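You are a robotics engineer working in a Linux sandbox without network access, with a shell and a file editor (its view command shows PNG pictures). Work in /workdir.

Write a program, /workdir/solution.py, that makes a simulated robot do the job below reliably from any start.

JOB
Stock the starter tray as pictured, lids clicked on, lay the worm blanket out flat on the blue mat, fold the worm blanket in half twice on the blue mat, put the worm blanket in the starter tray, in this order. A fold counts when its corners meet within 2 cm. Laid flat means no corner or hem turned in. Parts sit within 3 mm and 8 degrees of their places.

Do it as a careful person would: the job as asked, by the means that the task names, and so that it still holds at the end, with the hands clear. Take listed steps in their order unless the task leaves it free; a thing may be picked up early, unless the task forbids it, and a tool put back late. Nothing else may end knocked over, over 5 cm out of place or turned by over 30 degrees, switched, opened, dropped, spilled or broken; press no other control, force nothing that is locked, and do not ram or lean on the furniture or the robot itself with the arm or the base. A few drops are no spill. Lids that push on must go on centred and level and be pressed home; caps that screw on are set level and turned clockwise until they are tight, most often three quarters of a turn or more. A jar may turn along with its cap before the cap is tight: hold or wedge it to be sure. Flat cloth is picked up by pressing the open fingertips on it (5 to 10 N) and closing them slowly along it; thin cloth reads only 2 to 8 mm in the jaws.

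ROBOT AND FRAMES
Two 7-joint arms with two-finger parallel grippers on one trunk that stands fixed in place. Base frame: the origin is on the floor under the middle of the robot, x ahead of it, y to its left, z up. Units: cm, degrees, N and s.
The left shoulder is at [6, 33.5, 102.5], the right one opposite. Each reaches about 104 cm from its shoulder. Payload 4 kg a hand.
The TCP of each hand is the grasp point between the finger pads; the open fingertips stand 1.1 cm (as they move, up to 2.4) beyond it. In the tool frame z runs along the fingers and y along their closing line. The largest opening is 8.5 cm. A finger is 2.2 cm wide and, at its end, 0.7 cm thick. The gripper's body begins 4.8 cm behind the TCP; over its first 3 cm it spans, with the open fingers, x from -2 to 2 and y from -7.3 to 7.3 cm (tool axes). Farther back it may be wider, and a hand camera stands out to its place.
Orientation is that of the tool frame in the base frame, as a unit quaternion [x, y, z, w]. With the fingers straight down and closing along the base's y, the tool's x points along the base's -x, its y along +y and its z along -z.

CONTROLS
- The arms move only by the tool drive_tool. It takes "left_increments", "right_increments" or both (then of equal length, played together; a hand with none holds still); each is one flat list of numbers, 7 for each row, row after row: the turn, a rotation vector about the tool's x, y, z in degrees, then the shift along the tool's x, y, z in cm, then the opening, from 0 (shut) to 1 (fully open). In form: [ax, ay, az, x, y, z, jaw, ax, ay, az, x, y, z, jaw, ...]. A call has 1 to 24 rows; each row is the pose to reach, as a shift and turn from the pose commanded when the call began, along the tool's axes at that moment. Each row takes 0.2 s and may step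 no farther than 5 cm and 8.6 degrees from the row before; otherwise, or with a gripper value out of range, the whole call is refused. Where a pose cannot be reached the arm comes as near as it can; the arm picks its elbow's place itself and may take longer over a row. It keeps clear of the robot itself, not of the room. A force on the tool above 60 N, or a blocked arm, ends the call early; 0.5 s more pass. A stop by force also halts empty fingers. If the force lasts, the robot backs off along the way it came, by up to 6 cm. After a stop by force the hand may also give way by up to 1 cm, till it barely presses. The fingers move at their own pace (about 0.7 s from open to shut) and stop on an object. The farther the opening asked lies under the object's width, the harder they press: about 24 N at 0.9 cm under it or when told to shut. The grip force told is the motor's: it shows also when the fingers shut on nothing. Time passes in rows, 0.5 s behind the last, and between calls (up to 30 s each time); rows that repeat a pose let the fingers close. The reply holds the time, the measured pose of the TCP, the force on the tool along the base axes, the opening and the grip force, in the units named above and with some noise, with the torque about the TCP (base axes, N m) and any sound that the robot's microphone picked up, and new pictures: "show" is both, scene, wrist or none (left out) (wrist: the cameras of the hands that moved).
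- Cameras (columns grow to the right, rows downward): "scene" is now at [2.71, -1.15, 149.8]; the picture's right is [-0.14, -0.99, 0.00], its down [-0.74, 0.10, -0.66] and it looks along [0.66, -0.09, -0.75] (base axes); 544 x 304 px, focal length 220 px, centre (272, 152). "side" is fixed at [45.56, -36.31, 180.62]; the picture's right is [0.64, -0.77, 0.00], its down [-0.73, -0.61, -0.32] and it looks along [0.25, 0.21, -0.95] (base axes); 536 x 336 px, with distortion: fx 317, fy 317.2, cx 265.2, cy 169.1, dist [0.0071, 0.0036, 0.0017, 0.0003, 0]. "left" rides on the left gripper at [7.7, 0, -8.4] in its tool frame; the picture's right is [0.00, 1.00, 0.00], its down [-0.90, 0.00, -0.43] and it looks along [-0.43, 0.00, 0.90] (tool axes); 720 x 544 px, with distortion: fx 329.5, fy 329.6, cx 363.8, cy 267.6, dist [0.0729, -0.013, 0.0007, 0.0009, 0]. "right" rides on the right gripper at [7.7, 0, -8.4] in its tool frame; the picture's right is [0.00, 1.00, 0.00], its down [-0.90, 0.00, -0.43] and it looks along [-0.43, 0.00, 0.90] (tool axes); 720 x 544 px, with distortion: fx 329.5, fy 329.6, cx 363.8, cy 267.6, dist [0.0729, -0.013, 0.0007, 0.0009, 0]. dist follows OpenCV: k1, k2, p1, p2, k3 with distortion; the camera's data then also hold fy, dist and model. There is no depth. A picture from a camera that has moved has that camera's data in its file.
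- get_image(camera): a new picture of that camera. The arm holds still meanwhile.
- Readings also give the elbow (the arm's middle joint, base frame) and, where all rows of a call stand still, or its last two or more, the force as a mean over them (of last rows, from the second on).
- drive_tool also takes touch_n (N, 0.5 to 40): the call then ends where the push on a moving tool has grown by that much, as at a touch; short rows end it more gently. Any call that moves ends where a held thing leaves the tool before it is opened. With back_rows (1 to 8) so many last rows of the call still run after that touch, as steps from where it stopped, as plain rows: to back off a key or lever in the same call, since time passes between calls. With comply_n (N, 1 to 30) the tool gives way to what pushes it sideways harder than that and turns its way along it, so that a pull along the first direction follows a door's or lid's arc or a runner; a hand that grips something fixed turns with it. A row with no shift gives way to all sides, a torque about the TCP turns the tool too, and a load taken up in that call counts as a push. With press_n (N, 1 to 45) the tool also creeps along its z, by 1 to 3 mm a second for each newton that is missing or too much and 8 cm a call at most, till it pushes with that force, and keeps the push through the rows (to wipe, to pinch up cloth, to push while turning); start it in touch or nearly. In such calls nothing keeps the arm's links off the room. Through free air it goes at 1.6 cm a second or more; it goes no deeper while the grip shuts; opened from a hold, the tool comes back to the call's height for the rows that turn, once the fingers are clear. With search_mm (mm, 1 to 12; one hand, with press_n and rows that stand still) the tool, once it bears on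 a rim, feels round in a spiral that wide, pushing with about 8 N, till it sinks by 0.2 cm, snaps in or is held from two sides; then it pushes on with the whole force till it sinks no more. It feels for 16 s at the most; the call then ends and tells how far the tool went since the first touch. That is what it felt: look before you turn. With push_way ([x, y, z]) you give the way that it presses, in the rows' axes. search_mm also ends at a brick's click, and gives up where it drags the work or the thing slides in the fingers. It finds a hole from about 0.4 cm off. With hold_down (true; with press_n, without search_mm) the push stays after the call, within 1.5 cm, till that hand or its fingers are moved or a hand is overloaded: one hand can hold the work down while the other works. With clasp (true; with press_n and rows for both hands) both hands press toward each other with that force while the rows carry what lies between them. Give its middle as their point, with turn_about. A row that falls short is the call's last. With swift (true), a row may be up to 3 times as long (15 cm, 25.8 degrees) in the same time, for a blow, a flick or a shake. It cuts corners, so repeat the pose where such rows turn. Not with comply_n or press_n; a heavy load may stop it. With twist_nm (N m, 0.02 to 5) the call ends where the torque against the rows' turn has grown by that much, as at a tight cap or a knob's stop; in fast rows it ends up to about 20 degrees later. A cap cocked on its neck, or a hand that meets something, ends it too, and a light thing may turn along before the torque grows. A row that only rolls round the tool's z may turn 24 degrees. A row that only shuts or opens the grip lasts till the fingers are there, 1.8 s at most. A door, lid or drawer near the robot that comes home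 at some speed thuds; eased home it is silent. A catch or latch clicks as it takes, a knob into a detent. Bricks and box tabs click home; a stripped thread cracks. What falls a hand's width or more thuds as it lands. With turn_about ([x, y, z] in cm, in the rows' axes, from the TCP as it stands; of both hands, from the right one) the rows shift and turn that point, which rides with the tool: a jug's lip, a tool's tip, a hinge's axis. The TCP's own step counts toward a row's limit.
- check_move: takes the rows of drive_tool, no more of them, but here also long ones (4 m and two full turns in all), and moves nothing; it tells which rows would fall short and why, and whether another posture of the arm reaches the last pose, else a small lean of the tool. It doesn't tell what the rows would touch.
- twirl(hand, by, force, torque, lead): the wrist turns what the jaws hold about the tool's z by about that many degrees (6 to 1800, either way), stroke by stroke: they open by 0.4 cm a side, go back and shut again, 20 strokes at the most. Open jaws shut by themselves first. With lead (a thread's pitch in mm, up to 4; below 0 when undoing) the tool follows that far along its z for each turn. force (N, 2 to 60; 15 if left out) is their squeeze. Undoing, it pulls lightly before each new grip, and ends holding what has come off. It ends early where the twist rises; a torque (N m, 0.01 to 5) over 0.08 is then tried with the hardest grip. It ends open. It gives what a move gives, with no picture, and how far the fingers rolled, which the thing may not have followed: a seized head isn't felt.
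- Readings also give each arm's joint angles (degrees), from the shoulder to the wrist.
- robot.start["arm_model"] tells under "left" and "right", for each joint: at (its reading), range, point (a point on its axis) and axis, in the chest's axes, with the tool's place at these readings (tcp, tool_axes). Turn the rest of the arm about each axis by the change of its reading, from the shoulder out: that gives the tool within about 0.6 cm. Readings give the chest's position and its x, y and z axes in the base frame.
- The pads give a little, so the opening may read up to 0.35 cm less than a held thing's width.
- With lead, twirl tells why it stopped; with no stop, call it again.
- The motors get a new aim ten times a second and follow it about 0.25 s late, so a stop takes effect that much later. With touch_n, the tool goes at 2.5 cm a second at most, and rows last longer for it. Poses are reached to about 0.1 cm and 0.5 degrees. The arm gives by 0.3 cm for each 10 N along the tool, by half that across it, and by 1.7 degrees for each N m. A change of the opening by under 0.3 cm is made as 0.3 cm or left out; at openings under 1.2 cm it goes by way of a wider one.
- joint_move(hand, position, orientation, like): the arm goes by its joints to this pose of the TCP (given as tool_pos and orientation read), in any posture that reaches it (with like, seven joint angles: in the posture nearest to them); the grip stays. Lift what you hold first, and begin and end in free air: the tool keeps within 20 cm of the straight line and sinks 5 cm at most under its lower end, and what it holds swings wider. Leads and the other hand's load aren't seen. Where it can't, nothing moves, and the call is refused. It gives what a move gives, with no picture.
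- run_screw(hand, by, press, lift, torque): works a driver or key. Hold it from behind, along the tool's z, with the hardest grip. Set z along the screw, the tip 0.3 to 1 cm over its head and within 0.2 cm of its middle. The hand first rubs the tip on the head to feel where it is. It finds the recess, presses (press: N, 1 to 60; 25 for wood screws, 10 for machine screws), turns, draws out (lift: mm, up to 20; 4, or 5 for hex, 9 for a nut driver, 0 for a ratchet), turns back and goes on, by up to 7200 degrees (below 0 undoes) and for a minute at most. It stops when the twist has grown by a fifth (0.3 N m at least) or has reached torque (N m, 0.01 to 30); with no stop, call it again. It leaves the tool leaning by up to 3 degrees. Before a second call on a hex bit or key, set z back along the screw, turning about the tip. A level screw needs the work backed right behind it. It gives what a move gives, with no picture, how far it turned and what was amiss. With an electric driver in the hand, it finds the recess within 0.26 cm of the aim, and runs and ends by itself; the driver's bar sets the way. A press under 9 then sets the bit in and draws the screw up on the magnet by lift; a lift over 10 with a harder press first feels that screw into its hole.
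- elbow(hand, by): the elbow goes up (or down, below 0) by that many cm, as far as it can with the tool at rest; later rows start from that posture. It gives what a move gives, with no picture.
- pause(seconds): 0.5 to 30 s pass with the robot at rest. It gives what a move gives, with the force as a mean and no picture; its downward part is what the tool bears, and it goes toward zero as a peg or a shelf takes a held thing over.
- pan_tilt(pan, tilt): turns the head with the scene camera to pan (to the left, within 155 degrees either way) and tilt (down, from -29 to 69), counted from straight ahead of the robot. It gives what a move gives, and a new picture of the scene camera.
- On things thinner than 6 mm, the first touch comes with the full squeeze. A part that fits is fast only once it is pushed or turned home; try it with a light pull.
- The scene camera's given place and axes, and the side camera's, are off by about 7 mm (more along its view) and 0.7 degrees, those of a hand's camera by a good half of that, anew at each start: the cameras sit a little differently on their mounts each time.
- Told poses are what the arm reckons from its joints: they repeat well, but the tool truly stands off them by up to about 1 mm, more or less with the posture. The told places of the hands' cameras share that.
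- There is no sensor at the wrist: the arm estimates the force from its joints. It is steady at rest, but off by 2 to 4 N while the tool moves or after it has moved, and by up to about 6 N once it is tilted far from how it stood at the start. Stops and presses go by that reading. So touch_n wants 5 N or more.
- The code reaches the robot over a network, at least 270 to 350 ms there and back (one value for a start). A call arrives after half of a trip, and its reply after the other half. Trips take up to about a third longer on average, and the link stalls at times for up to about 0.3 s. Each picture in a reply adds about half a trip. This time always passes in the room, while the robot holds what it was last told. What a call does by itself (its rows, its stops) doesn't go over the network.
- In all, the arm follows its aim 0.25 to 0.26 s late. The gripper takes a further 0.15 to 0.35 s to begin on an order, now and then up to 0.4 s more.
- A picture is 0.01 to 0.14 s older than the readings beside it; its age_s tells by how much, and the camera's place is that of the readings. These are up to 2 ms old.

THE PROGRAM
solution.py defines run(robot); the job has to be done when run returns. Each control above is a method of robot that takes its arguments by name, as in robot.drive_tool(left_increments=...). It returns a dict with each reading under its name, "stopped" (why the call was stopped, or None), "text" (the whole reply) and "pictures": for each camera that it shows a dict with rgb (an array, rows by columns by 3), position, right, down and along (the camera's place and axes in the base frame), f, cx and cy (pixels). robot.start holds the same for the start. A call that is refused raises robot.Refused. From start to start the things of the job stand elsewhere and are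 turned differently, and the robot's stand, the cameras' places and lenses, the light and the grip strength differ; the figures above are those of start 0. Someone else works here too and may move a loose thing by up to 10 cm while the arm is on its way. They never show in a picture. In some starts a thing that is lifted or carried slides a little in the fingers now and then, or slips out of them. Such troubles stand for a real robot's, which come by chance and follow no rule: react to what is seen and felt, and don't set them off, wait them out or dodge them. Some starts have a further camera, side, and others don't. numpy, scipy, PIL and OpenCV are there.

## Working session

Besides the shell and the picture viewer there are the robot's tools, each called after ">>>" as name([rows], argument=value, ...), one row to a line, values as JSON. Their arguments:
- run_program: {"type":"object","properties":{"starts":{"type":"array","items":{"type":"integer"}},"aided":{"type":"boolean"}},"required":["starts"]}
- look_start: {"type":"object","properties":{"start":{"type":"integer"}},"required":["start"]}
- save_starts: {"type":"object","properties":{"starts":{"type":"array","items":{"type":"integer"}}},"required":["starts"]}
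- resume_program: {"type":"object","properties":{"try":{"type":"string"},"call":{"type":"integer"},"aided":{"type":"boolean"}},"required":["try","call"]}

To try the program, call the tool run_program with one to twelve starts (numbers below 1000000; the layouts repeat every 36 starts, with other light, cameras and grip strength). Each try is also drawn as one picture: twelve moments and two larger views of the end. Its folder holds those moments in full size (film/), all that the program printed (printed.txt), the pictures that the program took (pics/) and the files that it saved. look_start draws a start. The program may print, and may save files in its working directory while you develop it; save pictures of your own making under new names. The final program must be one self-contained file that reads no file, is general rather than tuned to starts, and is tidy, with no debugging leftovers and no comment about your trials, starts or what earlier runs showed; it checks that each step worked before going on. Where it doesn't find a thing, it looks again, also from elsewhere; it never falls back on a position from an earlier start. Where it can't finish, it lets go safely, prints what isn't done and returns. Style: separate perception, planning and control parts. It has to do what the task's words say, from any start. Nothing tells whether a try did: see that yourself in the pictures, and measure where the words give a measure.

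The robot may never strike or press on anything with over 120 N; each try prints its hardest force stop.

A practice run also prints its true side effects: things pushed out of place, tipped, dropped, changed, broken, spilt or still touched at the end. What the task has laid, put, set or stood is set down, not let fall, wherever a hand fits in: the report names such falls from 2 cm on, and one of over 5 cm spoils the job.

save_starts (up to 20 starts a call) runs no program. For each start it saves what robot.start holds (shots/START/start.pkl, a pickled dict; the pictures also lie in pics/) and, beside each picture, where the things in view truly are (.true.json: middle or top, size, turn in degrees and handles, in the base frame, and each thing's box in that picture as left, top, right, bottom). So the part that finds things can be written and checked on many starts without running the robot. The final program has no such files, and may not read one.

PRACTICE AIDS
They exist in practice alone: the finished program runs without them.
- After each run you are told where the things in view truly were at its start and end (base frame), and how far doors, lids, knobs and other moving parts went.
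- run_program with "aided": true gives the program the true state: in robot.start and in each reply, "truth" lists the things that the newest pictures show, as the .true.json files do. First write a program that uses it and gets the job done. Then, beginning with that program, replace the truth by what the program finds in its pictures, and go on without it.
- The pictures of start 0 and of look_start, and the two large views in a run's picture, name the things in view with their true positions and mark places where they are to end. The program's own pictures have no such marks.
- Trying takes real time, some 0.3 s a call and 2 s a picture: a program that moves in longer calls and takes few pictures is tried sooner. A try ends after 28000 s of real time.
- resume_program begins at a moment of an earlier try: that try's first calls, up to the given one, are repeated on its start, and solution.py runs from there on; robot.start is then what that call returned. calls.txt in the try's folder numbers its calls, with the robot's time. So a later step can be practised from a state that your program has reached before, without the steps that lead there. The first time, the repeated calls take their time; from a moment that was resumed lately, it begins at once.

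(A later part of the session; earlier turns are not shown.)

```bash
cd /workdir; cat src/45_plan_cloth.py src/50_control.py
```

```text
# ======================================================================== planning: the blanket

TOE = np.array([-1.1, 0, TIP])      # the edge of the leaning fingertips that touches first, in tool axes
LEAN = 20                           # of the fingers, wherever the reach allows it
FLAT_AHEAD = -2.2                   # of the flat blanket's middle from the mat's


def toe_axes(hand, toe, yaw, pitch, roll=0, level=True):
    """The tool axes nearest to yaw, pitch and roll that keep the toe in easy reach, and how far off they are.

    Roll points the fingers away from the robot. A level hand turns rather than rolls, so that both
    fingertips meet the mat; any other rolls rather than turns, so that what it holds is not twisted.
    """
    outward = wrap(radial(hand, toe) - yaw)
    give, tips = grid(np.arange(70), np.arange(66 - pitch)).reshape(-1, 2).T
    turns, rolls = max(abs(outward) - 100, 0) + give * level, give * (not level)
    angles = np.stack([yaw + np.sign(outward) * turns, np.sign(outward) * (roll + rolls), -pitch - tips], axis=-1)
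    axes = Rotation.from_euler("ZXY", angles, degrees=True).as_matrix() * [1, -1, -1]
    beyond = dist(toe - axes @ (TOE + WRIST_BACK * UP), SHOULDER[hand]) - EASY_REACH
    strain = np.sqrt(turns ** 2 + rolls ** 2 + 1.5 * tips ** 2) + 50 * np.maximum(beyond, 0)
    return axes[strain.argmin()], strain.min()


def toe_pose(hand, toe, yaw, pitch=LEAN, jaw=None, roll=0, level=True):
    """A hand that leans the other way is raised, so that the fingertips' front edge is at the toe's height."""
    axes = toe_axes(hand, toe, yaw, pitch, roll, level)[0]
    return toe - axes @ [TOE[0], 0, tip_length(jaw or 0)] + max(2 * TOE[0] * axes[2, 0], 0) * UP, axes, jaw


@dataclass
class Pinch:
    """The open fingertips are pressed on the blanket and closed, so that it rises between them."""
    hand: str
    kind: str               # what lies at place: "tip", "edge", or "middle" of the blanket
    place: np.ndarray
    inward: np.ndarray
    depth: float            # of the toe, from place along inward
    yaw: float
    pitch: float
    opening: float
    shift: float = -0.15    # of the hand along inward while the fingers close
    roll: float = 0.0
    aside: float = 0.0      # of the toe, to the left of inward

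    @property
    def toe(self):
        return self.place + self.depth * self.inward + self.aside * square(self.inward)

    def pose(self, z):
        return toe_pose(self.hand, xyz(self.toe, z), self.yaw, self.pitch, self.opening, self.roll)


@dataclass
class Site:
    """Where the fingers may go down."""
    mat: Mat
    obstacles: list
    misses: list            # places where a pinch has failed

    def cost(self, pinch):
        """How awkward a pinch is; infinite where it would come near other things."""
        ahead, left = self.mat.local(pinch.toe)
        if abs(ahead + 1.2) > self.mat.half[0] or left > self.mat.half[1] + 0.5:
            return np.inf
        if clearance(*pinch.pose(self.mat.z), self.obstacles) < 0.2:
            return np.inf
        strain = toe_axes(pinch.hand, xyz(pinch.toe, self.mat.z), pinch.yaw, pinch.pitch)[1]
        return (strain / 25) ** 2 + 8 * sum(dist(pinch.place, place) < 2.5 for place in self.misses)

    def best(self, options):
        """Of (pinch, cost of its own) options the best pinch, or None, and its whole cost."""
        costs = [self.cost(pinch) + cost for pinch, cost in options]
        return (options[np.argmin(costs)][0], min(costs)) if np.isfinite(costs).any() else (None, np.inf)


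def corner_pinches(hand, corner, clean=False):
    """The two ways to take a corner: facing into it, and out of it.

    At a clean corner the fingers stand beside the edges and push them up. Elsewhere they stand on the
    blanket, which takes only the top layer.
    """
    yaw, where = heading(corner.inward), (hand, "tip", corner.place, corner.inward)
    if clean:
        return [Pinch(*where, -0.2, yaw, -15, 4.4), Pinch(*where, 1.9, yaw + 180, LEAN, 4.4)]
    return [Pinch(*where, 2.8, yaw, LEAN, 4.6), Pinch(*where, 3.2, yaw + 180, LEAN, 4.6)]


def middle_pinches(hand, outline):
    """Options for taking the top layer anywhere, best a few fingers inside the outline."""
    return [(Pinch(hand, "middle", place, way(yaw), 0, yaw, LEAN, 5.5), abs(outline.depth(place) - 4))
            for place in outline.inside() for yaw in [radial(hand, place)]]


def plan_first_pinch(outline, site, by_end):
    """An end of a heap is most likely a corner. Layers that cling together part best from inside."""
    ends = [(pinch, 3 * rank + (hand != HANDS[rank])) for rank, end in enumerate(outline.ends())
            for hand in HANDS for pinch in corner_pinches(hand, end)]
    middles = [(pinch, cost + (7 if by_end else -30)) for pinch, cost in middle_pinches("right", outline)]
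    return site.best(ends + middles)[0]


def plan_tail_pinch(hand, tail, site):
    return site.best([(pinch, 0) for pinch in corner_pinches(hand, tail)])[0]


def plan_hems(hems, outline, site, last_body):
    """Ways to take these hems, the most promising first, each as (pinches, body).

    body is 1 if the blanket lies on the robot's side of the hem, else -1. A hem that hung free when
    the blanket was last spread is the cleaner one.
    """
    plans = []
    for a, b, doubt in hems:
        left, right = sorted((a, b), key=lambda corner: -corner.place @ way(80))
        body = int(np.sign(cross2(left.place - right.place, outline.centre - right.place)))
        best = {hand: site.best([(pinch, min(corner.flaw, 8) / 2)
                                 for pinch in corner_pinches(hand, corner, corner.flaw < 5)])
                for hand, corner in zip(HANDS, (left, right))}
        cost = sum(cost for _, cost in best.values()) + doubt + max(LONG - dist(a.place, b.place), 0) / 2
        if abs(wrap(heading(left.place - right.place) - 80)) < 65 and cost < 45:
            plans.append((cost + 7 * (body == last_body), {hand: best[hand][0] for hand in HANDS}, body))
    return [plan[1:] for plan in sorted(plans, key=lambda plan: plan[0])]


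def plan_wipe(sheet, mat, side):
    """Strokes (from, by) that draw the far (1) or the near (-1) corners apart and outward.

    They tow the blanket along, which also rolls out what is turned under at the other hem.
    """
    corners = (sheet.far_left, sheet.far_right) if side > 0 else (sheet.near_left, sheet.near_right)
    across = unit(corners[0].place - corners[1].place)
    tow = np.clip(1.2 - side * (mat.local(sheet.outline.centre)[0] - FLAT_AHEAD), 1, 3.5)
    return {hand: (corner.place + 2.6 * corner.inward, 1.2 * SIDE[hand] * across - tow * side * square(across))
            for hand, corner in zip(HANDS, corners)}


def plan_first_fold(sheet):
    """Pinches at the middles of the long hems. The half that is laid under takes up a little more."""
    ahead = unit(sheet.far - sheet.near)
    far, near = (place + 0.4 * square(ahead) for place in (sheet.far, sheet.near))
    return {"left": Pinch("left", "edge", far, -ahead, 2.0, heading(ahead), 28, 4.0),
            "right": Pinch("right", "edge", near, ahead, 1.3, heading(ahead), 22, 4.0)}


def plan_second_fold(sheet):
    """Pinches at the middles of the open hems, on the left, and of the first crease.

    At the hems the fingers lean back, and their front edge comes down on the upper layer.
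    """
    across = unit(sheet.left - sheet.right)
    return {"left": Pinch("left", "edge", sheet.left, -across, -0.65, heading(-across), -12, 3.8),
            "right": Pinch("right", "edge", sheet.right, across, 1.3, heading(across), 28, 3.8)}


def plan_packet_pinches(sheet):
    """Pinches across the second crease, near its ends; the finger that stands on the packet stays put."""
    across = unit(sheet.near_left.place - sheet.near_right.place)
    return {hand: Pinch(hand, "edge", corner.place - 3.0 * SIDE[hand] * across, -square(across), -0.1,
                        heading(-SIDE[hand] * across), 26, 4.2, shift=1.7, roll=9, aside=1.2 * SIDE[hand])
            for hand, corner in zip(HANDS, (sheet.near_left, sheet.near_right))}


def plan_strip(hand, mat, height):
    """Poses that hang the blanket from one hand, and paths that draw its lowest point out under the other."""
    def pose(left, up, yaw, pitch):
        return toe_pose(hand, xyz(mat.at(-9.5, SIDE[hand] * left - 4), mat.z + up), -SIDE[hand] * yaw, pitch)

    watching = xyz(mat.at(-16, -SIDE[hand] * 14 - 4), mat.z + 30), hand_axes(0, 15), FULL_OPEN
    return [pose(-18, height + 19, 50, 40)], {
        hand: [pose(-16, height + 12, 50, 40), pose(3, height + 4, 70, 32), pose(22.5, height, 85, 25)],
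        OTHER[hand]: [(None, None, None)] * 2 + [watching]}


@dataclass
class Bar:
    """The two toes with the blanket between them. The angle is that of the way from the right toe to the left."""
    middle: np.ndarray
    angle: float
    span: float

    @classmethod
    def between(cls, toes):
        across = (toes["left"] - toes["right"])[:2]
        return cls((toes["left"] + toes["right"]) / 2, heading(across), np.linalg.norm(across))

    def toe(self, hand):
        return self.middle + xyz(SIDE[hand] * self.span / 2 * way(self.angle), 0)

    def toward(self, other, share):
        return Bar(self.middle + share * (other.middle - self.middle),
                   self.angle + share * wrap(other.angle - self.angle), self.span + share * (other.span - self.span))


def bar_paths(bars, yaws, pitches):
    """Poses that take both toes from the first bar through the others; the yaws count from the bar's angle."""
    steps = [a.toward(b, share) for a, b in zip(bars, bars[1:])
             for count in [int(max(dist(a.toe(hand), b.toe(hand)) for hand in HANDS) // 12) + 1]
             for share in np.arange(1, count + 1) / count]
    return {hand: [toe_pose(hand, bar.toe(hand), bar.angle + yaws[hand], pitch, level=False) for bar in steps]
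            for hand, pitch in zip(HANDS, pitches)}


@dataclass
class Laying:
    """The blanket is lifted till it hangs free, then lowered while the hands draw it out."""
    lifting: list           # bars
    end: Bar                # on the surface, under the last place of the toes
    back: np.ndarray        # the way that the blanket trails
    course: tuple           # (way still to go, height) of the toes
    step: float
    pitches: tuple = (LEAN, LEAN)

    @property
    def lowering(self):
        return [replace(self.end, middle=self.end.middle + xyz(ahead * self.back, up)) for ahead, up in self.course]


def plan_doubling(mat, held):
    """From the diagonal: lay the blanket down doubled, with the other two corners ahead."""
    return Laying([], Bar(xyz(mat.at(-15, -3.5), mat.z), mat.angle + 90, held.span), way(mat.angle),
                  ((25, 27), (25, 22), (5, 5), (0, 1.5)), 2.4)


def plan_spreading(mat, held, body, pitches):
    """From a long hem: lay the blanket out a little beyond its place on the mat."""
    def bar(ahead, up):
        return Bar(xyz(mat.at(FLAT_AHEAD + ahead, 0), mat.z + up), mat.angle + 90, held.span)

    run = 30.5 if body > 0 else 29.0
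    return Laying([bar(0, SHORT + 2.4)], bar(body * (SHORT / 2 - 0.2), 0), -body * way(mat.angle),
                  ((run, SHORT + 2.4), (run, SHORT - 1.5), (4, 3), (0, 0.6)), 2.4, pitches)


def plan_first_laying(mat, held):
    """From the middle line: lay the two halves down together, the crease on the right."""
    top = Bar(xyz(held.middle, mat.z + 18.8), held.angle, held.span + 0.2)
    return Laying([top], Bar(xyz(mat.at(-3.7, -12), mat.z), mat.angle, top.span), way(mat.angle + 90),
                  ((21.3, 18.8), (21.3, 17.2), (15.3, 14.1), (3, 2.2), (0, 0.9)), 1.8)


def plan_second_laying(mat, held):
    """From the middle line of the folded blanket: lay it down with the new crease toward the robot."""
    top = Bar(xyz(held.middle, mat.z + 13.9), held.angle, held.span + 0.2)
    end = Bar(xyz(mat.at(-11.5, mat.local(held.middle)[1]), mat.z), mat.angle + 90, top.span)
    return Laying([top], end, way(mat.angle),
                  ((20.4, 13.9), (20.4, 12.3), (17.4, 10.9), (8.4, 8.9), (2.5, 2.2), (0, 0.9)), 1.5, (28, 28))


def plan_packing(rings, held):
    """Carry the packet over the tray's wall and lay it down in the middle of the big bay."""
    middle, along, inward = tray_frame(rings)
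    floor = min(ring[2] for ring in rings.values())

    def bar(place, up):
        return Bar(xyz(place, floor + up), heading(inward), held.span + 0.2)

    lifting = [bar(held.middle[:2] + 4 * along, 16), bar(middle + 32 * inward - 4 * along, 16)]
    return Laying(lifting, bar(middle + 16.5 * inward - 4.6 * along, 0), along,
                  ((13.7, 16), (13.7, 12.1), (10.7, 10.7), (6.7, 8.7), (2.5, 2.2), (0, 1.0)), 1.5, (28, 18))

# ======================================================================== control

MOST_ROWS = 24          # in one call


class Trouble(Exception):
    """A step did not go as planned; it may be tried again."""


def rows_between(starts, goals, step, least_rows, most_turn=7.5):
    """Evenly spaced rows, each with a pose for every hand, from starts up to goals."""
    shifts = {hand: np.subtract(goals[hand][0], starts[hand][0]) for hand in goals}
    spins = {hand: Rotation.from_matrix(starts[hand][1].T @ goals[hand][1]).as_rotvec(degrees=True) for hand in goals}
    count = int(np.ceil(max(least_rows, *(np.linalg.norm(shift) / step for shift in shifts.values()),
                            *(np.linalg.norm(spin) / most_turn for spin in spins.values()))))
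    return [{hand: (p + t * shifts[hand], axes @ Rotation.from_rotvec(t * spins[hand], degrees=True).as_matrix(),
                    jaw + t * (goals[hand][2] - jaw)) for hand, (p, axes, jaw) in starts.items()}
            for t in np.arange(1, count + 1) / count]


class Arms:
    """Straight-line moves and pictures. A pose is (TCP, tool axes, opening in cm); None keeps a value."""

    def __init__(self, robot):
        self.robot = robot
        self.state = robot.start
        self.jaw = {hand: min(FULL_OPEN, self.width(hand)) for hand in HANDS}
        self.mount = {hand: np.zeros(6) for hand in HANDS}
        self.cast = {}
        self.snaps = 0

    def tcp(self, hand):
        return np.array(self.state[hand + "_tool_pos"], float)

    def axes(self, hand):
        return Rotation.from_quat(self.state[hand + "_orientation"]).as_matrix()

    def toe(self, hand):
        return self.tcp(hand) + self.axes(hand) @ TOE

    def yaw(self, hand):
        return heading(self.axes(hand)[:, 1]) + 90

    def width(self, hand):
        return self.state[hand + "_gripper_width"]

    def look(self, hand, close=False):
        """A close look may show nothing white, so it takes the colour cast of the camera's first picture."""
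        picture = self.robot.get_image(camera=hand)["pictures"][hand]
        view = View(picture, self.mount[hand], self.cast.get(hand) if close else None)
        self.cast.setdefault(hand, view.cast)
        return view

    def unwind(self, hand):
        """Go to the resting pose by the joints, into the posture that all other moves start from."""
        orientation = Rotation.from_matrix(hand_axes(0, 15)).as_quat()
        self.state = self.robot.joint_move(hand=hand, position=list(REST[hand]), orientation=orientation.tolist(),
                                           like=REST_JOINTS)

    def rest(self, *hands):
        away = [hand for hand in hands if dist(self.tcp(hand), REST[hand]) > 0.5 or self.jaw[hand] < FULL_OPEN]
        if away:
            self.move({hand: [(REST[hand], hand_axes(0, 15), FULL_OPEN)] for hand in away})

    def go(self, hand, tcp=None, axes=None, jaw=None, **options):
        return self.move({hand: [(tcp, axes, jaw)]}, **options)

    def move(self, paths, step=4.5, least_rows=1, hold=0, **options):
        """Take each hand through its poses, all in step. Returns why a guarded move stopped, or None."""
        rows = [self._poses(paths)]
        for goals in zip(*paths.values()):
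            goals = {hand: [old if new is None else new for old, new in zip(rows[-1][hand], goal)]
                     for hand, goal in zip(paths, goals)}
            rows += rows_between(rows[-1], goals, step, least_rows)
        rows = rows[1:] + rows[-1:] * hold
        while rows:
            rows = rows_between(self._poses(paths), rows[0], 4.9, 1, 8.4) + rows[1:]
            stopped = self._drive(rows[:MOST_ROWS], options)
            if stopped:
                return stopped
            rows = rows[MOST_ROWS:]
        return None

    def can_move(self, paths):
        """Whether the hands would reach all these poses."""
        rows = [dict(zip(paths, poses)) for poses in zip(*paths.values())]
        try:
            return "fall short" not in self.robot.check_move(**self._increments(rows))["text"]
        except self.robot.Refused:
            return False

    def grip(self, hands, jaw, **options):
        return self.move({hand: [(None, None, jaw)] for hand in hands}, **options)

    def shift(self, shifts, jaw=None, **options):
        return self.move({hand: [(self.tcp(hand) + shift, None, jaw)] for hand, shift in shifts.items()}, **options)

    def rise(self, hands, by, **options):
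        return self.shift({hand: by * UP for hand in hands}, **options)

    def slide(self, shifts, force, jaw=None, **options):
        """Push straight down with that force, whatever the lean of the hands, while they shift over the surface."""
        down = unit(sum(self.axes(hand).T @ -UP for hand in shifts))
        return self.shift({hand: xyz(shift, 0) for hand, shift in shifts.items()}, jaw,
                          press_n=force, push_way=down.tolist(), **options)

    def press_down(self, hands, force, rows, **options):
        return self.slide({hand: (0, 0) for hand in hands}, force, least_rows=rows, **options)

    def _poses(self, hands):
        return {hand: (self.tcp(hand), self.axes(hand), self.jaw[hand]) for hand in hands}

    def _increments(self, rows):
        return {hand + "_increments": [
            float(v) for p, axes, jaw in (row[hand] for row in rows)
            for v in (*Rotation.from_matrix(self.axes(hand).T @ axes).as_rotvec(degrees=True),
                      *(self.axes(hand).T @ (p - self.tcp(hand))), np.clip(jaw / FULL_OPEN, 0, 1))]
            for hand in rows[0]}

    def _drive(self, rows, options):
        try:
            self.state = self.robot.drive_tool(**self._increments(rows), **options)
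        except self.robot.Refused as refusal:
            raise Trouble(f"a move was refused: {refusal}") from refusal
        self.jaw.update({hand: pose[2] for hand, pose in rows[-1].items()})
        self.snaps += "heard: snap" in self.state["text"]
        stopped = self.state["stopped"]
        if stopped and any(word in stopped for word in ("left the tool", "passed its limit", "blocked")):
            raise Trouble(stopped.split(";")[0])
        return stopped
```

```bash
cd /workdir; cat src/70_blanket.py src/90_run.py
```

```text
# ======================================================================== the job: the blanket

FLAT, HALVED, QUARTERED = (SHORT, LONG), (SHORT, 18.4), (13.3, 18.4)    # depth and width of the blanket
PRESS = 9               # of the fingertips on the blanket
HOVER = 4.0             # height of the toes for a close look


class ClothHands:
    """Looking at the blanket, taking it and laying it down."""

    MAT_AREA = (45, 100, -25, 45)
    SURVEYS = {"left": (((63, 11, 109), 0, 15), ((56, 11, 116), 0, 25)),
               "right": (((62, 3, 106), 20, 20), ((56, 0, 114), 20, 28))}

    def __init__(self, arms, stocker):
        self.arms = arms
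        self.stocker = stocker
        self.mat = None
        self.misses = []
        self.view = None        # the last picture of the whole mat

    @property
    def finder(self):
        return BlanketFinder(self.mat, self.stocker.rings)

    @property
    def site(self):
        stocker = self.stocker
        return Site(self.mat, posts(stocker.rings, stocker.table) + stocker.seated_parts(), self.misses)

    def view_from(self, hand, tcp, yaw, pitch):
        self.arms.go(hand, tcp, hand_axes(yaw, pitch), FULL_OPEN)
        return self.arms.look(hand)

    def find_mat(self):
        """Find the mat with the right camera, and by its border the seat of the left one."""
        views = {}
        for hand in reversed(HANDS):
            self.arms.rest(OTHER[hand])
            views[hand] = [self.view_from(hand, *spot) for spot in self.SURVEYS[hand]]
        for view in views["right"] + views["left"]:
            mat = find_mat(view, self.stocker.table + MAT_THICK, self.MAT_AREA)
            seated = mat and seat_on_mat(mat, views["right"], views["left"])
            if seated:
                self.mat, self.arms.mount["left"] = seated
                return
        raise Trouble("the blue mat was not found")

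    def survey(self):
        """The outline on the mat, or None."""
        self.arms.rest("right")
        for spot in self.SURVEYS["left"]:
            self.view = self.view_from("left", *spot)
            outline = self.finder.outline(self.view)
            if outline:
                return outline
        return None

    def survey_bay(self):
        """The outline in the tray, or None."""
        self.arms.rest("left")
        middle, along, inward = tray_frame(self.stocker.rings)
        over = xyz(middle + 16 * inward - 7 * along, self.mat.z + 26)
        return self.finder.packet(self.view_from("right", over, 0, 15))

    def approach(self, pinches):
        return {hand: [pinch.pose(self.mat.z + up) for up in (14, HOVER)] for hand, pinch in pinches.items()}

    def aim(self, pinches):
        """Hover over the places and correct each by a close look."""
        arms = self.arms
        arms.move(self.approach(pinches))
        for hand, pinch in pinches.items():
            if dist(arms.tcp(hand), pinch.pose(self.mat.z + HOVER)[0]) > 2:
                self.missed(pinch, "a place on the blanket is out of reach")
            if pinch.kind != "middle":
                find = self.finder.tip if pinch.kind == "tip" else self.finder.edge
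                place = find(arms.look(hand, close=True), pinch.place, pinch.inward)
                if place is None:
                    self.missed(pinch, "the blanket is not where it was seen")
                pinch.place = place

    def missed(self, pinch, why):
        self.misses.append(pinch.place)
        raise Trouble(why)

    def touch_down(self, pinches):
        self.arms.move({hand: [pinch.pose(self.mat.z + up) for up in (2.5, 0.7)] for hand, pinch in pinches.items()},
                       step=1.2, touch_n=10)
        self.arms.press_down(pinches, PRESS, 8)

    def close_on(self, pinches):
        """Close the fingers, which stand on the blanket, and lift it a little."""
        shifts = {hand: pinch.shift * pinch.inward for hand, pinch in pinches.items()}
        attempt(lambda: self.arms.slide(shifts, PRESS, jaw=0, least_rows=8, hold=1), 2)
        self.arms.rise(pinches, 0.9, hold=3)
        for hand, pinch in pinches.items():
            if not self.holds(hand):
                self.missed(pinch, "the fingers did not catch the blanket")
        self.misses.clear()

    def take(self, pinches):
        self.aim(pinches)
        self.touch_down(pinches)
        self.close_on(pinches)

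    def holds(self, hand):
        return self.arms.jaw[hand] < 1 and self.arms.width(hand) > 0.08

    def check_held(self, hands):
        if not all(self.holds(hand) for hand in hands):
            raise Trouble("the blanket slipped out of the fingers")

    def let_go(self, hands, away=(0, 0)):
        self.arms.shift({hand: xyz(away, 0.6) for hand in hands}, jaw=3.8, least_rows=5, hold=1)
        self.arms.rise(hands, 11, step=2.5)

    def unpinch(self, hands):
        """Open the fingers while they press on the blanket, which draws out the ridge between them."""
        self.arms.press_down(hands, 4, 5)
        self.arms.press_down(hands, 4, 7, jaw=4.6)
        self.arms.rise(hands, 11, step=2.5)

    def held_bar(self):
        return Bar.between({hand: self.arms.toe(hand) for hand in HANDS})

    def held_yaws(self):
        return {hand: self.arms.yaw(hand) - self.held_bar().angle for hand in HANDS}

    def tauten(self, middle, longest, pitches=(LEAN, LEAN)):
        """Lift the blanket to middle and move the hands apart till it is taut between them."""
        held, yaws = self.held_bar(), self.held_yaws()
        slack = Bar(middle, self.mat.angle + 90, min(held.span, longest - 3))
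        self.arms.move(bar_paths([held, slack], yaws, pitches), step=3, hold=2)
        apart = {hand: xyz(SIDE[hand] * way(slack.angle), 0) for hand in HANDS}
        if self.arms.shift({hand: (longest - slack.span) / 2 * apart[hand] for hand in HANDS}, step=0.35, touch_n=6):
            self.arms.shift({hand: -0.3 * apart[hand] for hand in HANDS})
        self.check_held(HANDS)

    def lay(self, laying):
        yaws = self.held_yaws()
        lifting = [self.held_bar()] + laying.lifting + laying.lowering[:1]
        self.arms.move(bar_paths(lifting, yaws, laying.pitches), step=1.35 * laying.step, hold=4)
        self.check_held(HANDS)
        self.arms.move(bar_paths(laying.lowering, yaws, laying.pitches), step=laying.step)

    def bring_low(self, hands):
        """Bring what hangs in these hands down over the mat, each hand on its own side."""
        arms, z = self.arms, self.mat.z
        places = {hand: self.mat.at(-8, 10 * SIDE[hand] - 1) for hand in hands}
        high = max(z + 10, *(arms.toe(hand)[2] for hand in hands))
        arms.move({hand: [toe_pose(hand, xyz(place, up), -SIDE[hand] * 45, 25) for up in (high, z + 2.5)]
                   for hand, place in places.items()}, step=3.5)

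    def back_off(self):
        """After trouble: lay down what still hangs in the fingers, and take the hands away."""
        arms = self.arms
        for hand in HANDS:
            if not self.holds(hand) or arms.toe(hand)[2] < self.mat.z + 4:
                arms.grip([hand], max(arms.jaw[hand], 3.8), least_rows=3)
        holding = [hand for hand in HANDS if self.holds(hand)]
        for hand in HANDS:
            if hand not in holding:
                arms.go(hand, xyz(arms.tcp(hand), max(arms.tcp(hand)[2], self.mat.z + 15)), step=3)
                arms.rest(hand)
        if holding:
            self.bring_low(holding)
            self.let_go(holding)
            arms.rest(*holding)


class Folder(ClothHands):
    """Lays the blanket out, folds it and packs it."""

    STEPS = ("laying the blanket out flat", "the first fold", "the second fold", "putting the blanket in the tray")

    def __init__(self, arms, stocker):
        super().__init__(arms, stocker)
        self.done = 0           # steps that hold so far
        self.openings = 0       # in all
        self.spreads = 0        # since the last opening
        self.doubled = False    # the blanket lies as an opening has left it
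        self.body = 0           # as the blanket was last spread
        self.wipes = []         # hems still to be wiped after that

    # ---- laying out

    def show_tail(self, hand):
        """Let the blanket hang from one hand and trail over the mat.

        Returns its lowest point, and about how far that is from the fingers along the cloth.
        """
        arms, free = self.arms, OTHER[hand]
        for height in (28, 14):
            arms.rest(free)
            lifting, drawing = plan_strip(hand, self.mat, height)
            arms.move({hand: [(arms.tcp(hand) + 12 * UP, None, None)] + lifting}, step=4, hold=2)
            self.check_held([hand])
            arms.move(drawing, step=2.5)
            strip = self.finder.outline(arms.look(free))
            if strip:
                tail = strip.outermost(self.mat.angle + 90 * SIDE[free])
                trail = SIDE[hand] * (arms.toe(hand)[1] - tail.place[1])
                if trail > 14:
                    return tail, height + trail - 7
        raise Trouble("the blanket's lowest point was not found")

    def take_tail(self, hand):
        """Take the lowest point of what hangs from the other hand. Returns how far the two holds are apart."""
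        def step():
            tail, length = self.show_tail(OTHER[hand])
            pinch = plan_tail_pinch(hand, tail, self.site)
            if pinch is None:
                raise Trouble("the blanket's lowest point lies too near other things")
            self.take({hand: pinch})
            return length

        def recover():
            self.let_go([hand])
            self.check_held([OTHER[hand]])

        return attempt(step, 2, recover)

    def take_diagonal(self, pinch):
        """Pass the blanket from hand to hand by its lowest point, till it is taut between opposite corners."""
        hand = pinch.hand
        self.arms.rest(OTHER[hand])
        self.take({hand: pinch})
        for needed in (39.3, 39.3, 38.5, 37):
            if self.take_tail(OTHER[hand]) > needed - 2:
                self.tauten(xyz(self.mat.at(-6, -3), self.mat.z + 22), 40.5)
                if self.held_bar().span > needed:
                    return
            self.bring_low(HANDS)
            self.let_go([hand])
            hand = OTHER[hand]
        raise Trouble("two opposite corners were not found")

    def open_up(self, pinch):
        """Hang the blanket by its diagonal and lay it down doubled, which shows the other two corners."""
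        self.openings += 1
        self.spreads, self.doubled, self.body, self.wipes = 0, False, 0, []
        if pinch is None:
            raise Trouble("the blanket lies where the fingers cannot take it")
        self.take_diagonal(pinch)
        self.lay(plan_doubling(self.mat, self.held_bar()))
        self.let_go(HANDS)
        self.doubled = True

    def spread(self, pinches, body):
        """Lift the blanket by a long hem and lay it out."""
        self.spreads += 1
        self.take(pinches)
        self.doubled, self.body, self.wipes = False, body, [-body, body, -body, body]
        pitches = [pinches[hand].pitch for hand in HANDS]
        self.tauten(xyz(self.mat.at(-2, -1), self.mat.z + 18), LONG - 1.5, pitches)
        self.lay(plan_spreading(self.mat, self.held_bar(), body, pitches))
        self.unpinch(HANDS)

    def wipe(self, strokes):
        """Smooth the blanket with the shut fingertips."""
        self.arms.move({hand: [toe_pose(hand, xyz(place, self.mat.z + up), radial(hand, place), jaw=0)
                               for up in (12, 3, 1.2)] for hand, (place, _) in strokes.items()})
        self.arms.press_down(HANDS, 5, 4)
        self.arms.slide({hand: shift for hand, (_, shift) in strokes.items()}, 4, step=0.5)
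        self.arms.rise(HANDS, 11, step=2.5)

    def lies_as(self, sheet, size, slack):
        return sheet.misfit(*size) < slack and abs(sheet.angle) < 15 and self.mat.margin(sheet.places).min() > 0

    def choose_hem(self, outline):
        """The best way to take a long hem that the arms can reach, or None."""
        hems = outline.outer_hems() if outline.cover > np.interp(self.spreads, (1, 6), (0.6, 0.85)) else []
        if self.doubled and self.spreads < 2 and not hems:
            hems = self.finder.upper_hems(self.view, outline)
        plans = plan_hems(hems, outline, self.site, self.body)[:3]
        return next((plan for plan in plans if self.arms.can_move(self.approach(plan[0]))), None)

    def lay_flat(self):
        """Open the blanket up, spread it and smooth it, each as often as it takes."""
        while self.openings < 12 and self.spreads < 14:
            outline = self.survey()
            if outline is None:
                self.open_up(self.pinch_in_tray())
                continue
            sheet, ease = Sheet(outline), min(self.spreads, 8)
            if outline.cover > 0.975 - 0.003 * ease and self.lies_as(sheet, FLAT, 1.1 + 0.08 * ease):
                return
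            if self.wipes and sheet.misfit(*FLAT) < (3.0 if len(self.wipes) > 2 else 1.8):
                self.wipe(plan_wipe(sheet, self.mat, self.wipes.pop(0)))
                continue
            hem = self.choose_hem(outline)
            if hem:
                self.spread(*hem)
            else:
                folded = min(sheet.misfit(*HALVED), sheet.misfit(*QUARTERED)) < 3.5
                self.open_up(plan_first_pinch(outline, self.site, self.openings % 3 < 2 and not folded))
        raise Trouble("the blanket would not lie flat")

    def pinch_in_tray(self):
        outline = self.survey_bay()
        if outline is None:
            raise Trouble("the blanket was not found")
        return self.site.best(middle_pinches("right", outline))[0]

    # ---- folding and packing

    def expect(self, size, slack):
        """The blanket as the steps so far should have left it; otherwise they have to be done again."""
        outline = self.survey()
        if outline is None or not self.lies_as(Sheet(outline), size, slack):
            self.done = 0
            raise Trouble("the blanket does not lie as it should")
        return Sheet(outline)

    def fold_across(self):
        """Lift the blanket by its middle line, so that the halves hang together, and lay it down."""
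        pinches = plan_first_fold(self.expect(FLAT, 2.0))
        self.arms.go("left", xyz(self.mat.at(0.5, 4.5), self.mat.z + 28), hand_axes(0, 28))
        self.take(pinches)
        laying = plan_first_laying(self.mat, self.held_bar())
        self.lay(laying)
        self.let_go(HANDS, -1.2 * laying.back)

    def take_both_hems(self, pinch):
        """Draw the upper hem back, rock the fingertips onto the lower layer and pinch that; it bears the upper."""
        arms, hand = self.arms, pinch.hand
        self.aim({hand: pinch})
        self.touch_down({hand: pinch})
        arms.slide({hand: 1.7 * pinch.inward}, PRESS - 2, step=0.35)
        lower = self.finder.edge(arms.look(hand, close=True), pinch.place + pinch.inward, pinch.inward)
        footing = 1.0 if lower is None else (arms.toe(hand)[:2] - lower) @ pinch.inward
        if footing < 0.6:
            arms.slide({hand: min(0.9 - footing, 1.4) * pinch.inward}, PRESS - 2, step=0.35)
        toe = arms.toe(hand) + 2 * TOE[0] * -arms.axes(hand)[2, 0] * UP
        arms.move({hand: [toe_pose(hand, toe, pinch.yaw, pitch) for pitch in (0, 12, 24)]}, least_rows=3,
                  press_n=PRESS, push_way=(arms.axes(hand).T @ -UP).tolist())
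        self.close_on({hand: pinch})
        arms.rise([hand], 1.3, hold=1)
        if self.finder.breadth(arms.look(hand, close=True), pinch.place, pinch.inward) > SHORT - 0.5:
            arms.rise([hand], -1.8)
            self.unpinch([hand])
            raise Trouble("the lower layer was not caught")

    def fold_again(self):
        """The same for the folded blanket, the other way across."""
        pinches = plan_second_fold(self.expect(HALVED, 1.4))
        self.take_both_hems(pinches["left"])
        self.take({"right": pinches["right"]})
        laying = plan_second_laying(self.mat, self.held_bar())
        self.lay(laying)
        self.let_go(HANDS, -1.2 * laying.back)

    def pack(self):
        self.arms.rest("left")
        self.stocker.follow_tray()
        self.take(plan_packet_pinches(self.expect(QUARTERED, 1.3)))
        laying = plan_packing(self.stocker.rings, self.held_bar())
        self.lay(laying)
        self.let_go(HANDS, -1.2 * laying.back)
        outline = self.survey_bay()
        if outline is None or Sheet(outline).misfit(*QUARTERED) > 2.2:
            self.done = 0
            raise Trouble("the blanket does not lie well in the tray")

    def work(self):
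        def remaining_steps():
            for step in (self.lay_flat, self.fold_across, self.fold_again, self.pack)[self.done:]:
                step()
                self.done += 1

        attempt(self.find_mat, 2)
        attempt(remaining_steps, 14, lambda: attempt(self.back_off, 3))

# ======================================================================== the whole job


def run(robot):
    arms = Arms(robot)
    stocker = Stocker(arms)
    folder = Folder(arms, stocker)
    try:
        for hand in HANDS:
            arms.unwind(hand)
        stocker.stock()
        folder.work()
        arms.rest(*HANDS)
    except Trouble:
        missing = [f"the {colour} {shape.name}" for colour in KIT for shape in KIT[colour][stocker.filled[colour]:]]
        print("not done:", ", ".join(missing + list(Folder.STEPS[folder.done:])))
    else:
        print("done")
```

```bash
cd /workdir; cat src/20_parts.py src/40_plan.py
```

```text
# ======================================================================== perception: round parts

ANGLES = np.linspace(0, 2 * np.pi, 48, endpoint=False)
CIRCLE = np.stack([np.cos(ANGLES), np.sin(ANGLES), 0 * ANGLES], axis=-1)
TANGENT = np.cross(UP, CIRCLE)


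@dataclass(frozen=True)
class Shape:
    """A round thing. Radii and heights count from the middle of its foot."""
    name: str
    radius: float
    height: float
    faces: tuple    # (r0, z0, r1, z1, paint) going up the outside; paint None is the thing's own colour
    rims: tuple     # (r, z) of edges that show from above, unless a higher one hides them
    bands: tuple    # (r, z) of edges that show on the side facing the camera


RING = Shape("ring", 2.26, 1.35, ((2.2, 1.35, 1.94, 1.35, None),), ((2.26, 1.35), (1.88, 1.35)), ())
JAR = Shape("jar", 1.8, 5.5,
            ((1.8, 0.3, 1.8, 1.4, "white"), (1.8, 1.85, 1.8, 3.5, None), (1.8, 3.9, 1.8, 4.5, "white"),
             (1.55, 4.7, 1.55, 5.4, "white"), (1.4, 5.5, 0.3, 5.5, "white")),
            ((1.42, 5.47), (1.78, 4.52)), ((1.8, 1.68), (1.8, 3.68)))
BOTTLE = Shape("bottle", 1.8, 8.5,
               ((1.8, 1.9, 1.8, 3.6, None), (1.8, 4.1, 1.8, 5.9, "brown"), (1.7, 6.2, 1.0, 7.2, "brown")),
               ((0.75, 8.5), (1.8, 6.0)), ((1.81, 1.75), (1.81, 3.85)))
LID = Shape("lid", 1.95, 1.4, ((1.95, 0.3, 1.95, 1.3, None), (1.8, 1.35, 0.3, 1.35, None)),
            ((1.92, 1.33),), ((1.95, 0.05),))
CAP = Shape("cap", 1.25, 1.6, ((1.25, 0.3, 1.25, 1.5, None), (1.1, 1.55, 0.2, 1.55, None)),
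            ((1.22, 1.52),), ((1.25, 0.05),))

# Each ring takes the container of its own colour, and that takes its matching lid.
KIT = {"green": (JAR, LID), "blue": (JAR, LID), "red": (JAR, LID), "yellow": (BOTTLE, CAP)}
LID_DEPTH = 0.9         # by which a lid that is home overlaps its container
TRAY_FLOOR = 0.35       # above the table
TRAY_WALL = 3.0
RING_PITCH = 5.1


def outline(view, shape, feet, axes=np.eye(3), every=1):
    """Edge points of a shape standing at each of feet, their picture normals, and which of them show."""
    feet = np.asarray(feet, float)[..., None, :]
    spokes, tangents = CIRCLE[::every] @ axes.T, TANGENT[::every] @ axes.T
    points, normals, shown = [], [], []
    for r, z in shape.rims + shape.bands:
        p = feet + r * spokes + z * axes[:, 2]
        step = view.project(p + 0.05 * tangents) - view.project(p)
        sight = unit(view.place - p)
        clear = ((sight * spokes).sum(axis=-1) > 0.12) | ((r, z) in shape.rims)
        for wide, high in shape.rims:
            if high > z:
                passing = p + sight * ((high - z) / (sight @ axes[:, 2]))[..., None]
                clear &= dist(passing, feet + high * axes[:, 2]) > wide + 0.08
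        points.append(p)
        normals.append(unit(step[..., ::-1] * [1, -1]))
        shown.append(clear)
    return np.concatenate(points, -2), np.concatenate(normals, -2), np.concatenate(shown, -1)


def edge_score(view, shape, feet, axes=np.eye(3), every=1):
    """How well the picture's edges follow the shape's, from 0 to 1."""
    points, normals, shown = outline(view, shape, feet, axes, every)
    contrast = view.contrast(view.project(points), normals)
    return (contrast / (contrast + 0.06) * shown).sum(axis=-1) / shown.sum(axis=-1)


def paint_score(view, shape, colour, feet, axes=np.eye(3)):
    """How well the picture's colours agree with the shape's, from 0 to 1."""
    feet = np.asarray(feet, float)[..., None, :]
    spokes = CIRCLE[::3] @ axes.T
    sums = {}
    for r0, z0, r1, z1, paint in shape.faces:
        normal = unit((z1 - z0) * spokes + (r0 - r1) * axes[:, 2])
        for t in (0.15, 0.85):
            p = feet + (r0 + t * (r1 - r0)) * spokes + (z0 + t * (z1 - z0)) * axes[:, 2]
            weight = np.maximum((unit(view.place - p) * normal).sum(axis=-1), 0)
            like = view.sample(view.paint(paint or colour), view.project(p))
            hit, total = sums.get(paint, (0, 0))
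            sums[paint] = hit + (like * weight).sum(axis=-1), total + weight.sum(axis=-1)
    return np.prod([hit / (total + 0.3) for hit, total in sums.values()], axis=0)


def match(view, shape, colour, feet, axes=np.eye(3)):
    return paint_score(view, shape, colour, feet, axes) * edge_score(view, shape, feet, axes, every=2)


def box(centre, reach, step):
    """Grid points round centre; reach gives the half extent along each axis."""
    spans = [np.arange(-r, r + 1e-6, step) for r in reach]
    return np.asarray(centre, float) + np.array(list(product(*spans)))


def best_of(score, places):
    values = score(places)
    return places[values.argmax()], values.max()


def sweep(view, shape, colour, z, region):
    """Best match anywhere in region (x0, x1, y0, y1) for a shape with its foot at z: (foot, score)."""
    feet = xyz(grid(np.arange(*region[:2], 0.25), np.arange(*region[2:], 0.25)).reshape(-1, 2), z)
    r0, z0, r1, z1, _ = next(face for face in shape.faces if face[4] is None)
    toward = unit(xyz(view.place - feet, 0))
    probe = view.project(feet + (r0 + r1) / 2 * toward + (z0 + z1) / 2 * UP)
    feet = feet[view.sample(view.paint(colour), probe) > 0.4]
    if not len(feet):
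        return None, 0.0
    values = np.concatenate([match(view, shape, colour, part) for part in np.array_split(feet, len(feet) // 3000 + 1)])
    return best_of(lambda p: match(view, shape, colour, p), box(feet[values.argmax()], (0.3, 0.3, 0), 0.1))


def edge_marks(view, shape, foot, axes=np.eye(3), span=2.2):
    """Picture edges near the shape's: (points from the foot in its axes, pixels found, normals, share found)."""
    points, normals, shown = outline(view, shape, foot, axes)
    pixels, strength = view.edges(view.project(points[shown]), normals[shown], span)
    good = strength > 0.025
    return (points[shown][good] - foot) @ axes, pixels[good], normals[shown][good], good.mean()


def misfit(view, marks, foot, axes=np.eye(3)):
    points, pixels, normals, _ = marks
    return ((view.project(foot + points @ axes.T) - pixels) * normals).sum(axis=-1)


def pin_down(view, shape, guess, reach=1.0):
    """Exact foot of an upright shape near guess, at the same height, and the share of its edges seen."""
    foot, _ = best_of(lambda p: edge_score(view, shape, p, every=2), box(guess, (reach, reach, 0), 0.07))
    for span in (2.6, 2.0):
        marks = edge_marks(view, shape, foot, span=span)
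        if marks[3] < 0.3:
            return foot, 0.0
        fit = least_squares(lambda p: misfit(view, marks, xyz(p, foot[2])), foot[:2], loss="soft_l1", f_scale=0.4)
        foot = xyz(fit.x, foot[2])
    return foot, marks[3] * np.mean(np.abs(fit.fun) < 1.0)


def sag(view, shape, foot):
    """The foot of a held part, which may have slid down between the fingers."""
    feet = foot + np.arange(-1.3, 0.25, 0.05)[:, None] * UP
    return best_of(lambda p: edge_score(view, shape, p) - 0.02 * dist(p, foot), feet)[0]


def refit(old, seen):
    """All of old, moved as a whole onto the three or more of them that were seen again; None if they disagree."""
    for names in [tuple(seen)] * (len(seen) > 3) + list(combinations(seen, 3)):
        a, b = (np.array([places[name] for name in names]) for places in (old, seen))
        da, db = a - a.mean(axis=0), b - b.mean(axis=0)
        spin = turn(UP, np.degrees(np.arctan2(cross2(da, db).sum(), (da * db).sum())))
        if dist(da @ spin.T, db).max() < 0.4:
            return {name: b.mean(axis=0) + spin @ (place - a.mean(axis=0)) for name, place in old.items()}
    return None


def find_rings(view, z, region):
    """Feet of the four rings, by colour; None unless they stand in an even row."""
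    rings = {}
    for colour in KIT:
        rings[colour], score = sweep(view, RING, colour, z, region)
        if score < 0.2:
            return None
    gaps = sorted(dist(a, b) for a, b in combinations(rings.values(), 2))
    return rings if np.allclose(gaps, RING_PITCH * np.array([1, 1, 1, 2, 2, 3]), rtol=0.1) else None


def tray_frame(rings):
    """Middle of the row of rings, the way along the row and the way from it into the big bay."""
    feet = np.array(list(rings.values()))[:, :2]
    middle = feet.mean(axis=0)
    along = np.linalg.svd(feet - middle)[2][0]
    along = along * np.sign(along[0])
    return middle, along, square(along)


def tray_corners(rings):
    middle, along, inward = tray_frame(rings)
    return middle + np.array([(-10.75, -3.2), (10.75, -3.2), (10.75, 29.8), (-10.75, 29.8)]) @ [along, inward]


def seat_camera(views, rings):
    """From pictures of the empty rings taken from several sides: the camera's seat and the rings' feet."""
    start = np.array(list(rings.values()))
    seen = []
    for view, (i, colour) in product(views, enumerate(rings)):
        def score(p):
            return match(view, RING, colour, p)
        foot, _ = best_of(score, box(start[i], (1.8, 1.8, 0), 0.15))
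        ray = unit(foot + RING.height * UP - view.place)
        foot, quality = best_of(score, np.concatenate([box(foot + k * ray, (0.12, 0.12, 0), 0.06)
                                                       for k in np.arange(-2, 2.1, 0.25)]))
        if quality > 0.35:
            seen.append((view, i, edge_marks(view, RING, foot)))
    if len({id(view) for view, _, _ in seen}) < 3:
        return None

    def residuals(x):
        for view in views:
            view.remount(x[:6])
        feet = xyz(x[7:].reshape(-1, 2), x[6])
        return np.concatenate([misfit(view, marks, feet[i]) for view, i, marks in seen] + [2 * x[:6]])

    fit = least_squares(residuals, np.r_[np.zeros(6), start[0, 2], start[:, :2].ravel()], loss="soft_l1", f_scale=0.4)
    if np.median(np.abs(fit.fun)) > 0.45:
        return None
    return fit.x[:6], dict(zip(rings, xyz(fit.x[7:].reshape(-1, 2), fit.x[6])))

# ======================================================================== planning: the arms

SHOULDER = {"left": np.array([6, 33.5, 102.5]), "right": np.array([6, -33.5, 102.5])}
WRIST_BACK = 31.0       # from the TCP to the middle of the wrist
EASY_REACH = 70.0       # from the shoulder to the middle of the wrist
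FULL_OPEN = 8.5
TIP = 2.4               # shut fingertips beyond the TCP
REST = {"left": (52, 32, 104), "right": (52, -22, 104)}
REST_JOINTS = [0, 15, 0, 95, 0, 55, 0]


def hand_axes(yaw, pitch):
    """Tool axes with the fingers down, leaning by pitch toward the heading yaw, the camera on that side."""
    return Rotation.from_euler("ZYX", [yaw, -pitch, 180], degrees=True).as_matrix()


def tip_length(opening):
    """How far the fingertips stand beyond the TCP."""
    return np.interp(opening, [0, 2, 4, 5, 6, 7, 8.5], [2.4, 2.38, 2.2, 2.03, 1.82, 1.55, 1.1])


def radial(hand, p):
    return heading(np.asarray(p)[:2] - SHOULDER[hand][:2])


def stretch(hand, tcp, axes):
    return dist(tcp - WRIST_BACK * axes[:, 2], SHOULDER[hand])


def least_pitch(hand, tcp, yaw, at_least):
    """The most upright lean at this heading with which the hand reaches tcp easily."""
    for pitch in range(at_least, 61):
        if stretch(hand, tcp, hand_axes(yaw, pitch)) <= EASY_REACH:
            break
    return pitch


def clearance(tcp, axes, opening, obstacles):
    """Room between the fingers, with their linkage, and obstacles given as (foot, radius, height)."""
    sections = ((0, 0.7, 1.1), (1.5, 1.1, 1.1), (3, 1.5, 1.3), (4.5, 2.4, 1.4), (6, 3.2, 1.8), (7.5, 3.4, 2.0))
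    hull = tcp + np.array([(x, side * y, tip_length(opening) - back)
                           for back, thick, half in sections for x in (-half, 0, half)
                           for y in (opening / 2, opening / 2 + thick) for side in (1, -1)]) @ axes.T
    return min(np.maximum(dist(hull[:, :2], p[:2]) - r, hull[:, 2] - p[2] - h).min() for p, r, h in obstacles)


# ======================================================================== planning: the kit

@dataclass
class Grip:
    yaw: float
    pitch: float
    offset: np.ndarray      # TCP from the part's foot, for yaw 0
    opening: float

    @property
    def axes(self):
        return hand_axes(self.yaw, self.pitch)

    def tcp(self, foot):
        return foot + turn(UP, self.yaw) @ self.offset


def posts(rings, table):
    """The tray's walls as a row of thin obstacles."""
    corners = tray_corners(rings)
    return [(xyz(p, table), 0.2, TRAY_WALL)
            for a, b in zip(corners, np.roll(corners, 1, axis=0)) for p in np.linspace(a, b, 30)]


def seat_height(colour, level):
    """Height of a seated part's foot over its ring's; level 0 is the container, level 1 its lid."""
    return level * (KIT[colour][0].height - LID_DEPTH)


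def plan_grip(shape, foot, ring, obstacles):
    """A grip that keeps clear of the obstacles and still reaches the ring with the part upright."""
    pitch = least_pitch("right", ring + 15 * UP, 0, 15)
    lowest = {JAR: 2.9, BOTTLE: 3.9}.get(shape, 0.3)
    tips = np.array([0.25, 0, lowest + 1.1 * np.sin(np.radians(pitch))])
    offset = tips - tip_length(2 * shape.radius) * hand_axes(0, pitch)[:, 2]
    opening = 2 * shape.radius + 1.4

    def merit(grip):
        room = min(clearance(grip.tcp(foot), grip.axes, opening, obstacles), 1.2)
        too_far = max(stretch("right", grip.tcp(foot) + 8 * UP, grip.axes) - EASY_REACH, 0)
        return room - too_far - 0.003 * abs(grip.yaw - radial("right", foot))

    return max((Grip(yaw, pitch, offset, opening) for yaw in range(-90, 101, 5)), key=merit)


def carry_height(a, b, obstacles):
    """Height at which a foot carried from a to b passes over the obstacles."""
    path = np.linspace(a[:2], b[:2], 40)
    tops = [p[2] + h for p, r, h in obstacles if dist(path, p[:2]).min() < r + 4.0]
    return max(tops + [a[2], b[2]]) + 1.2
```

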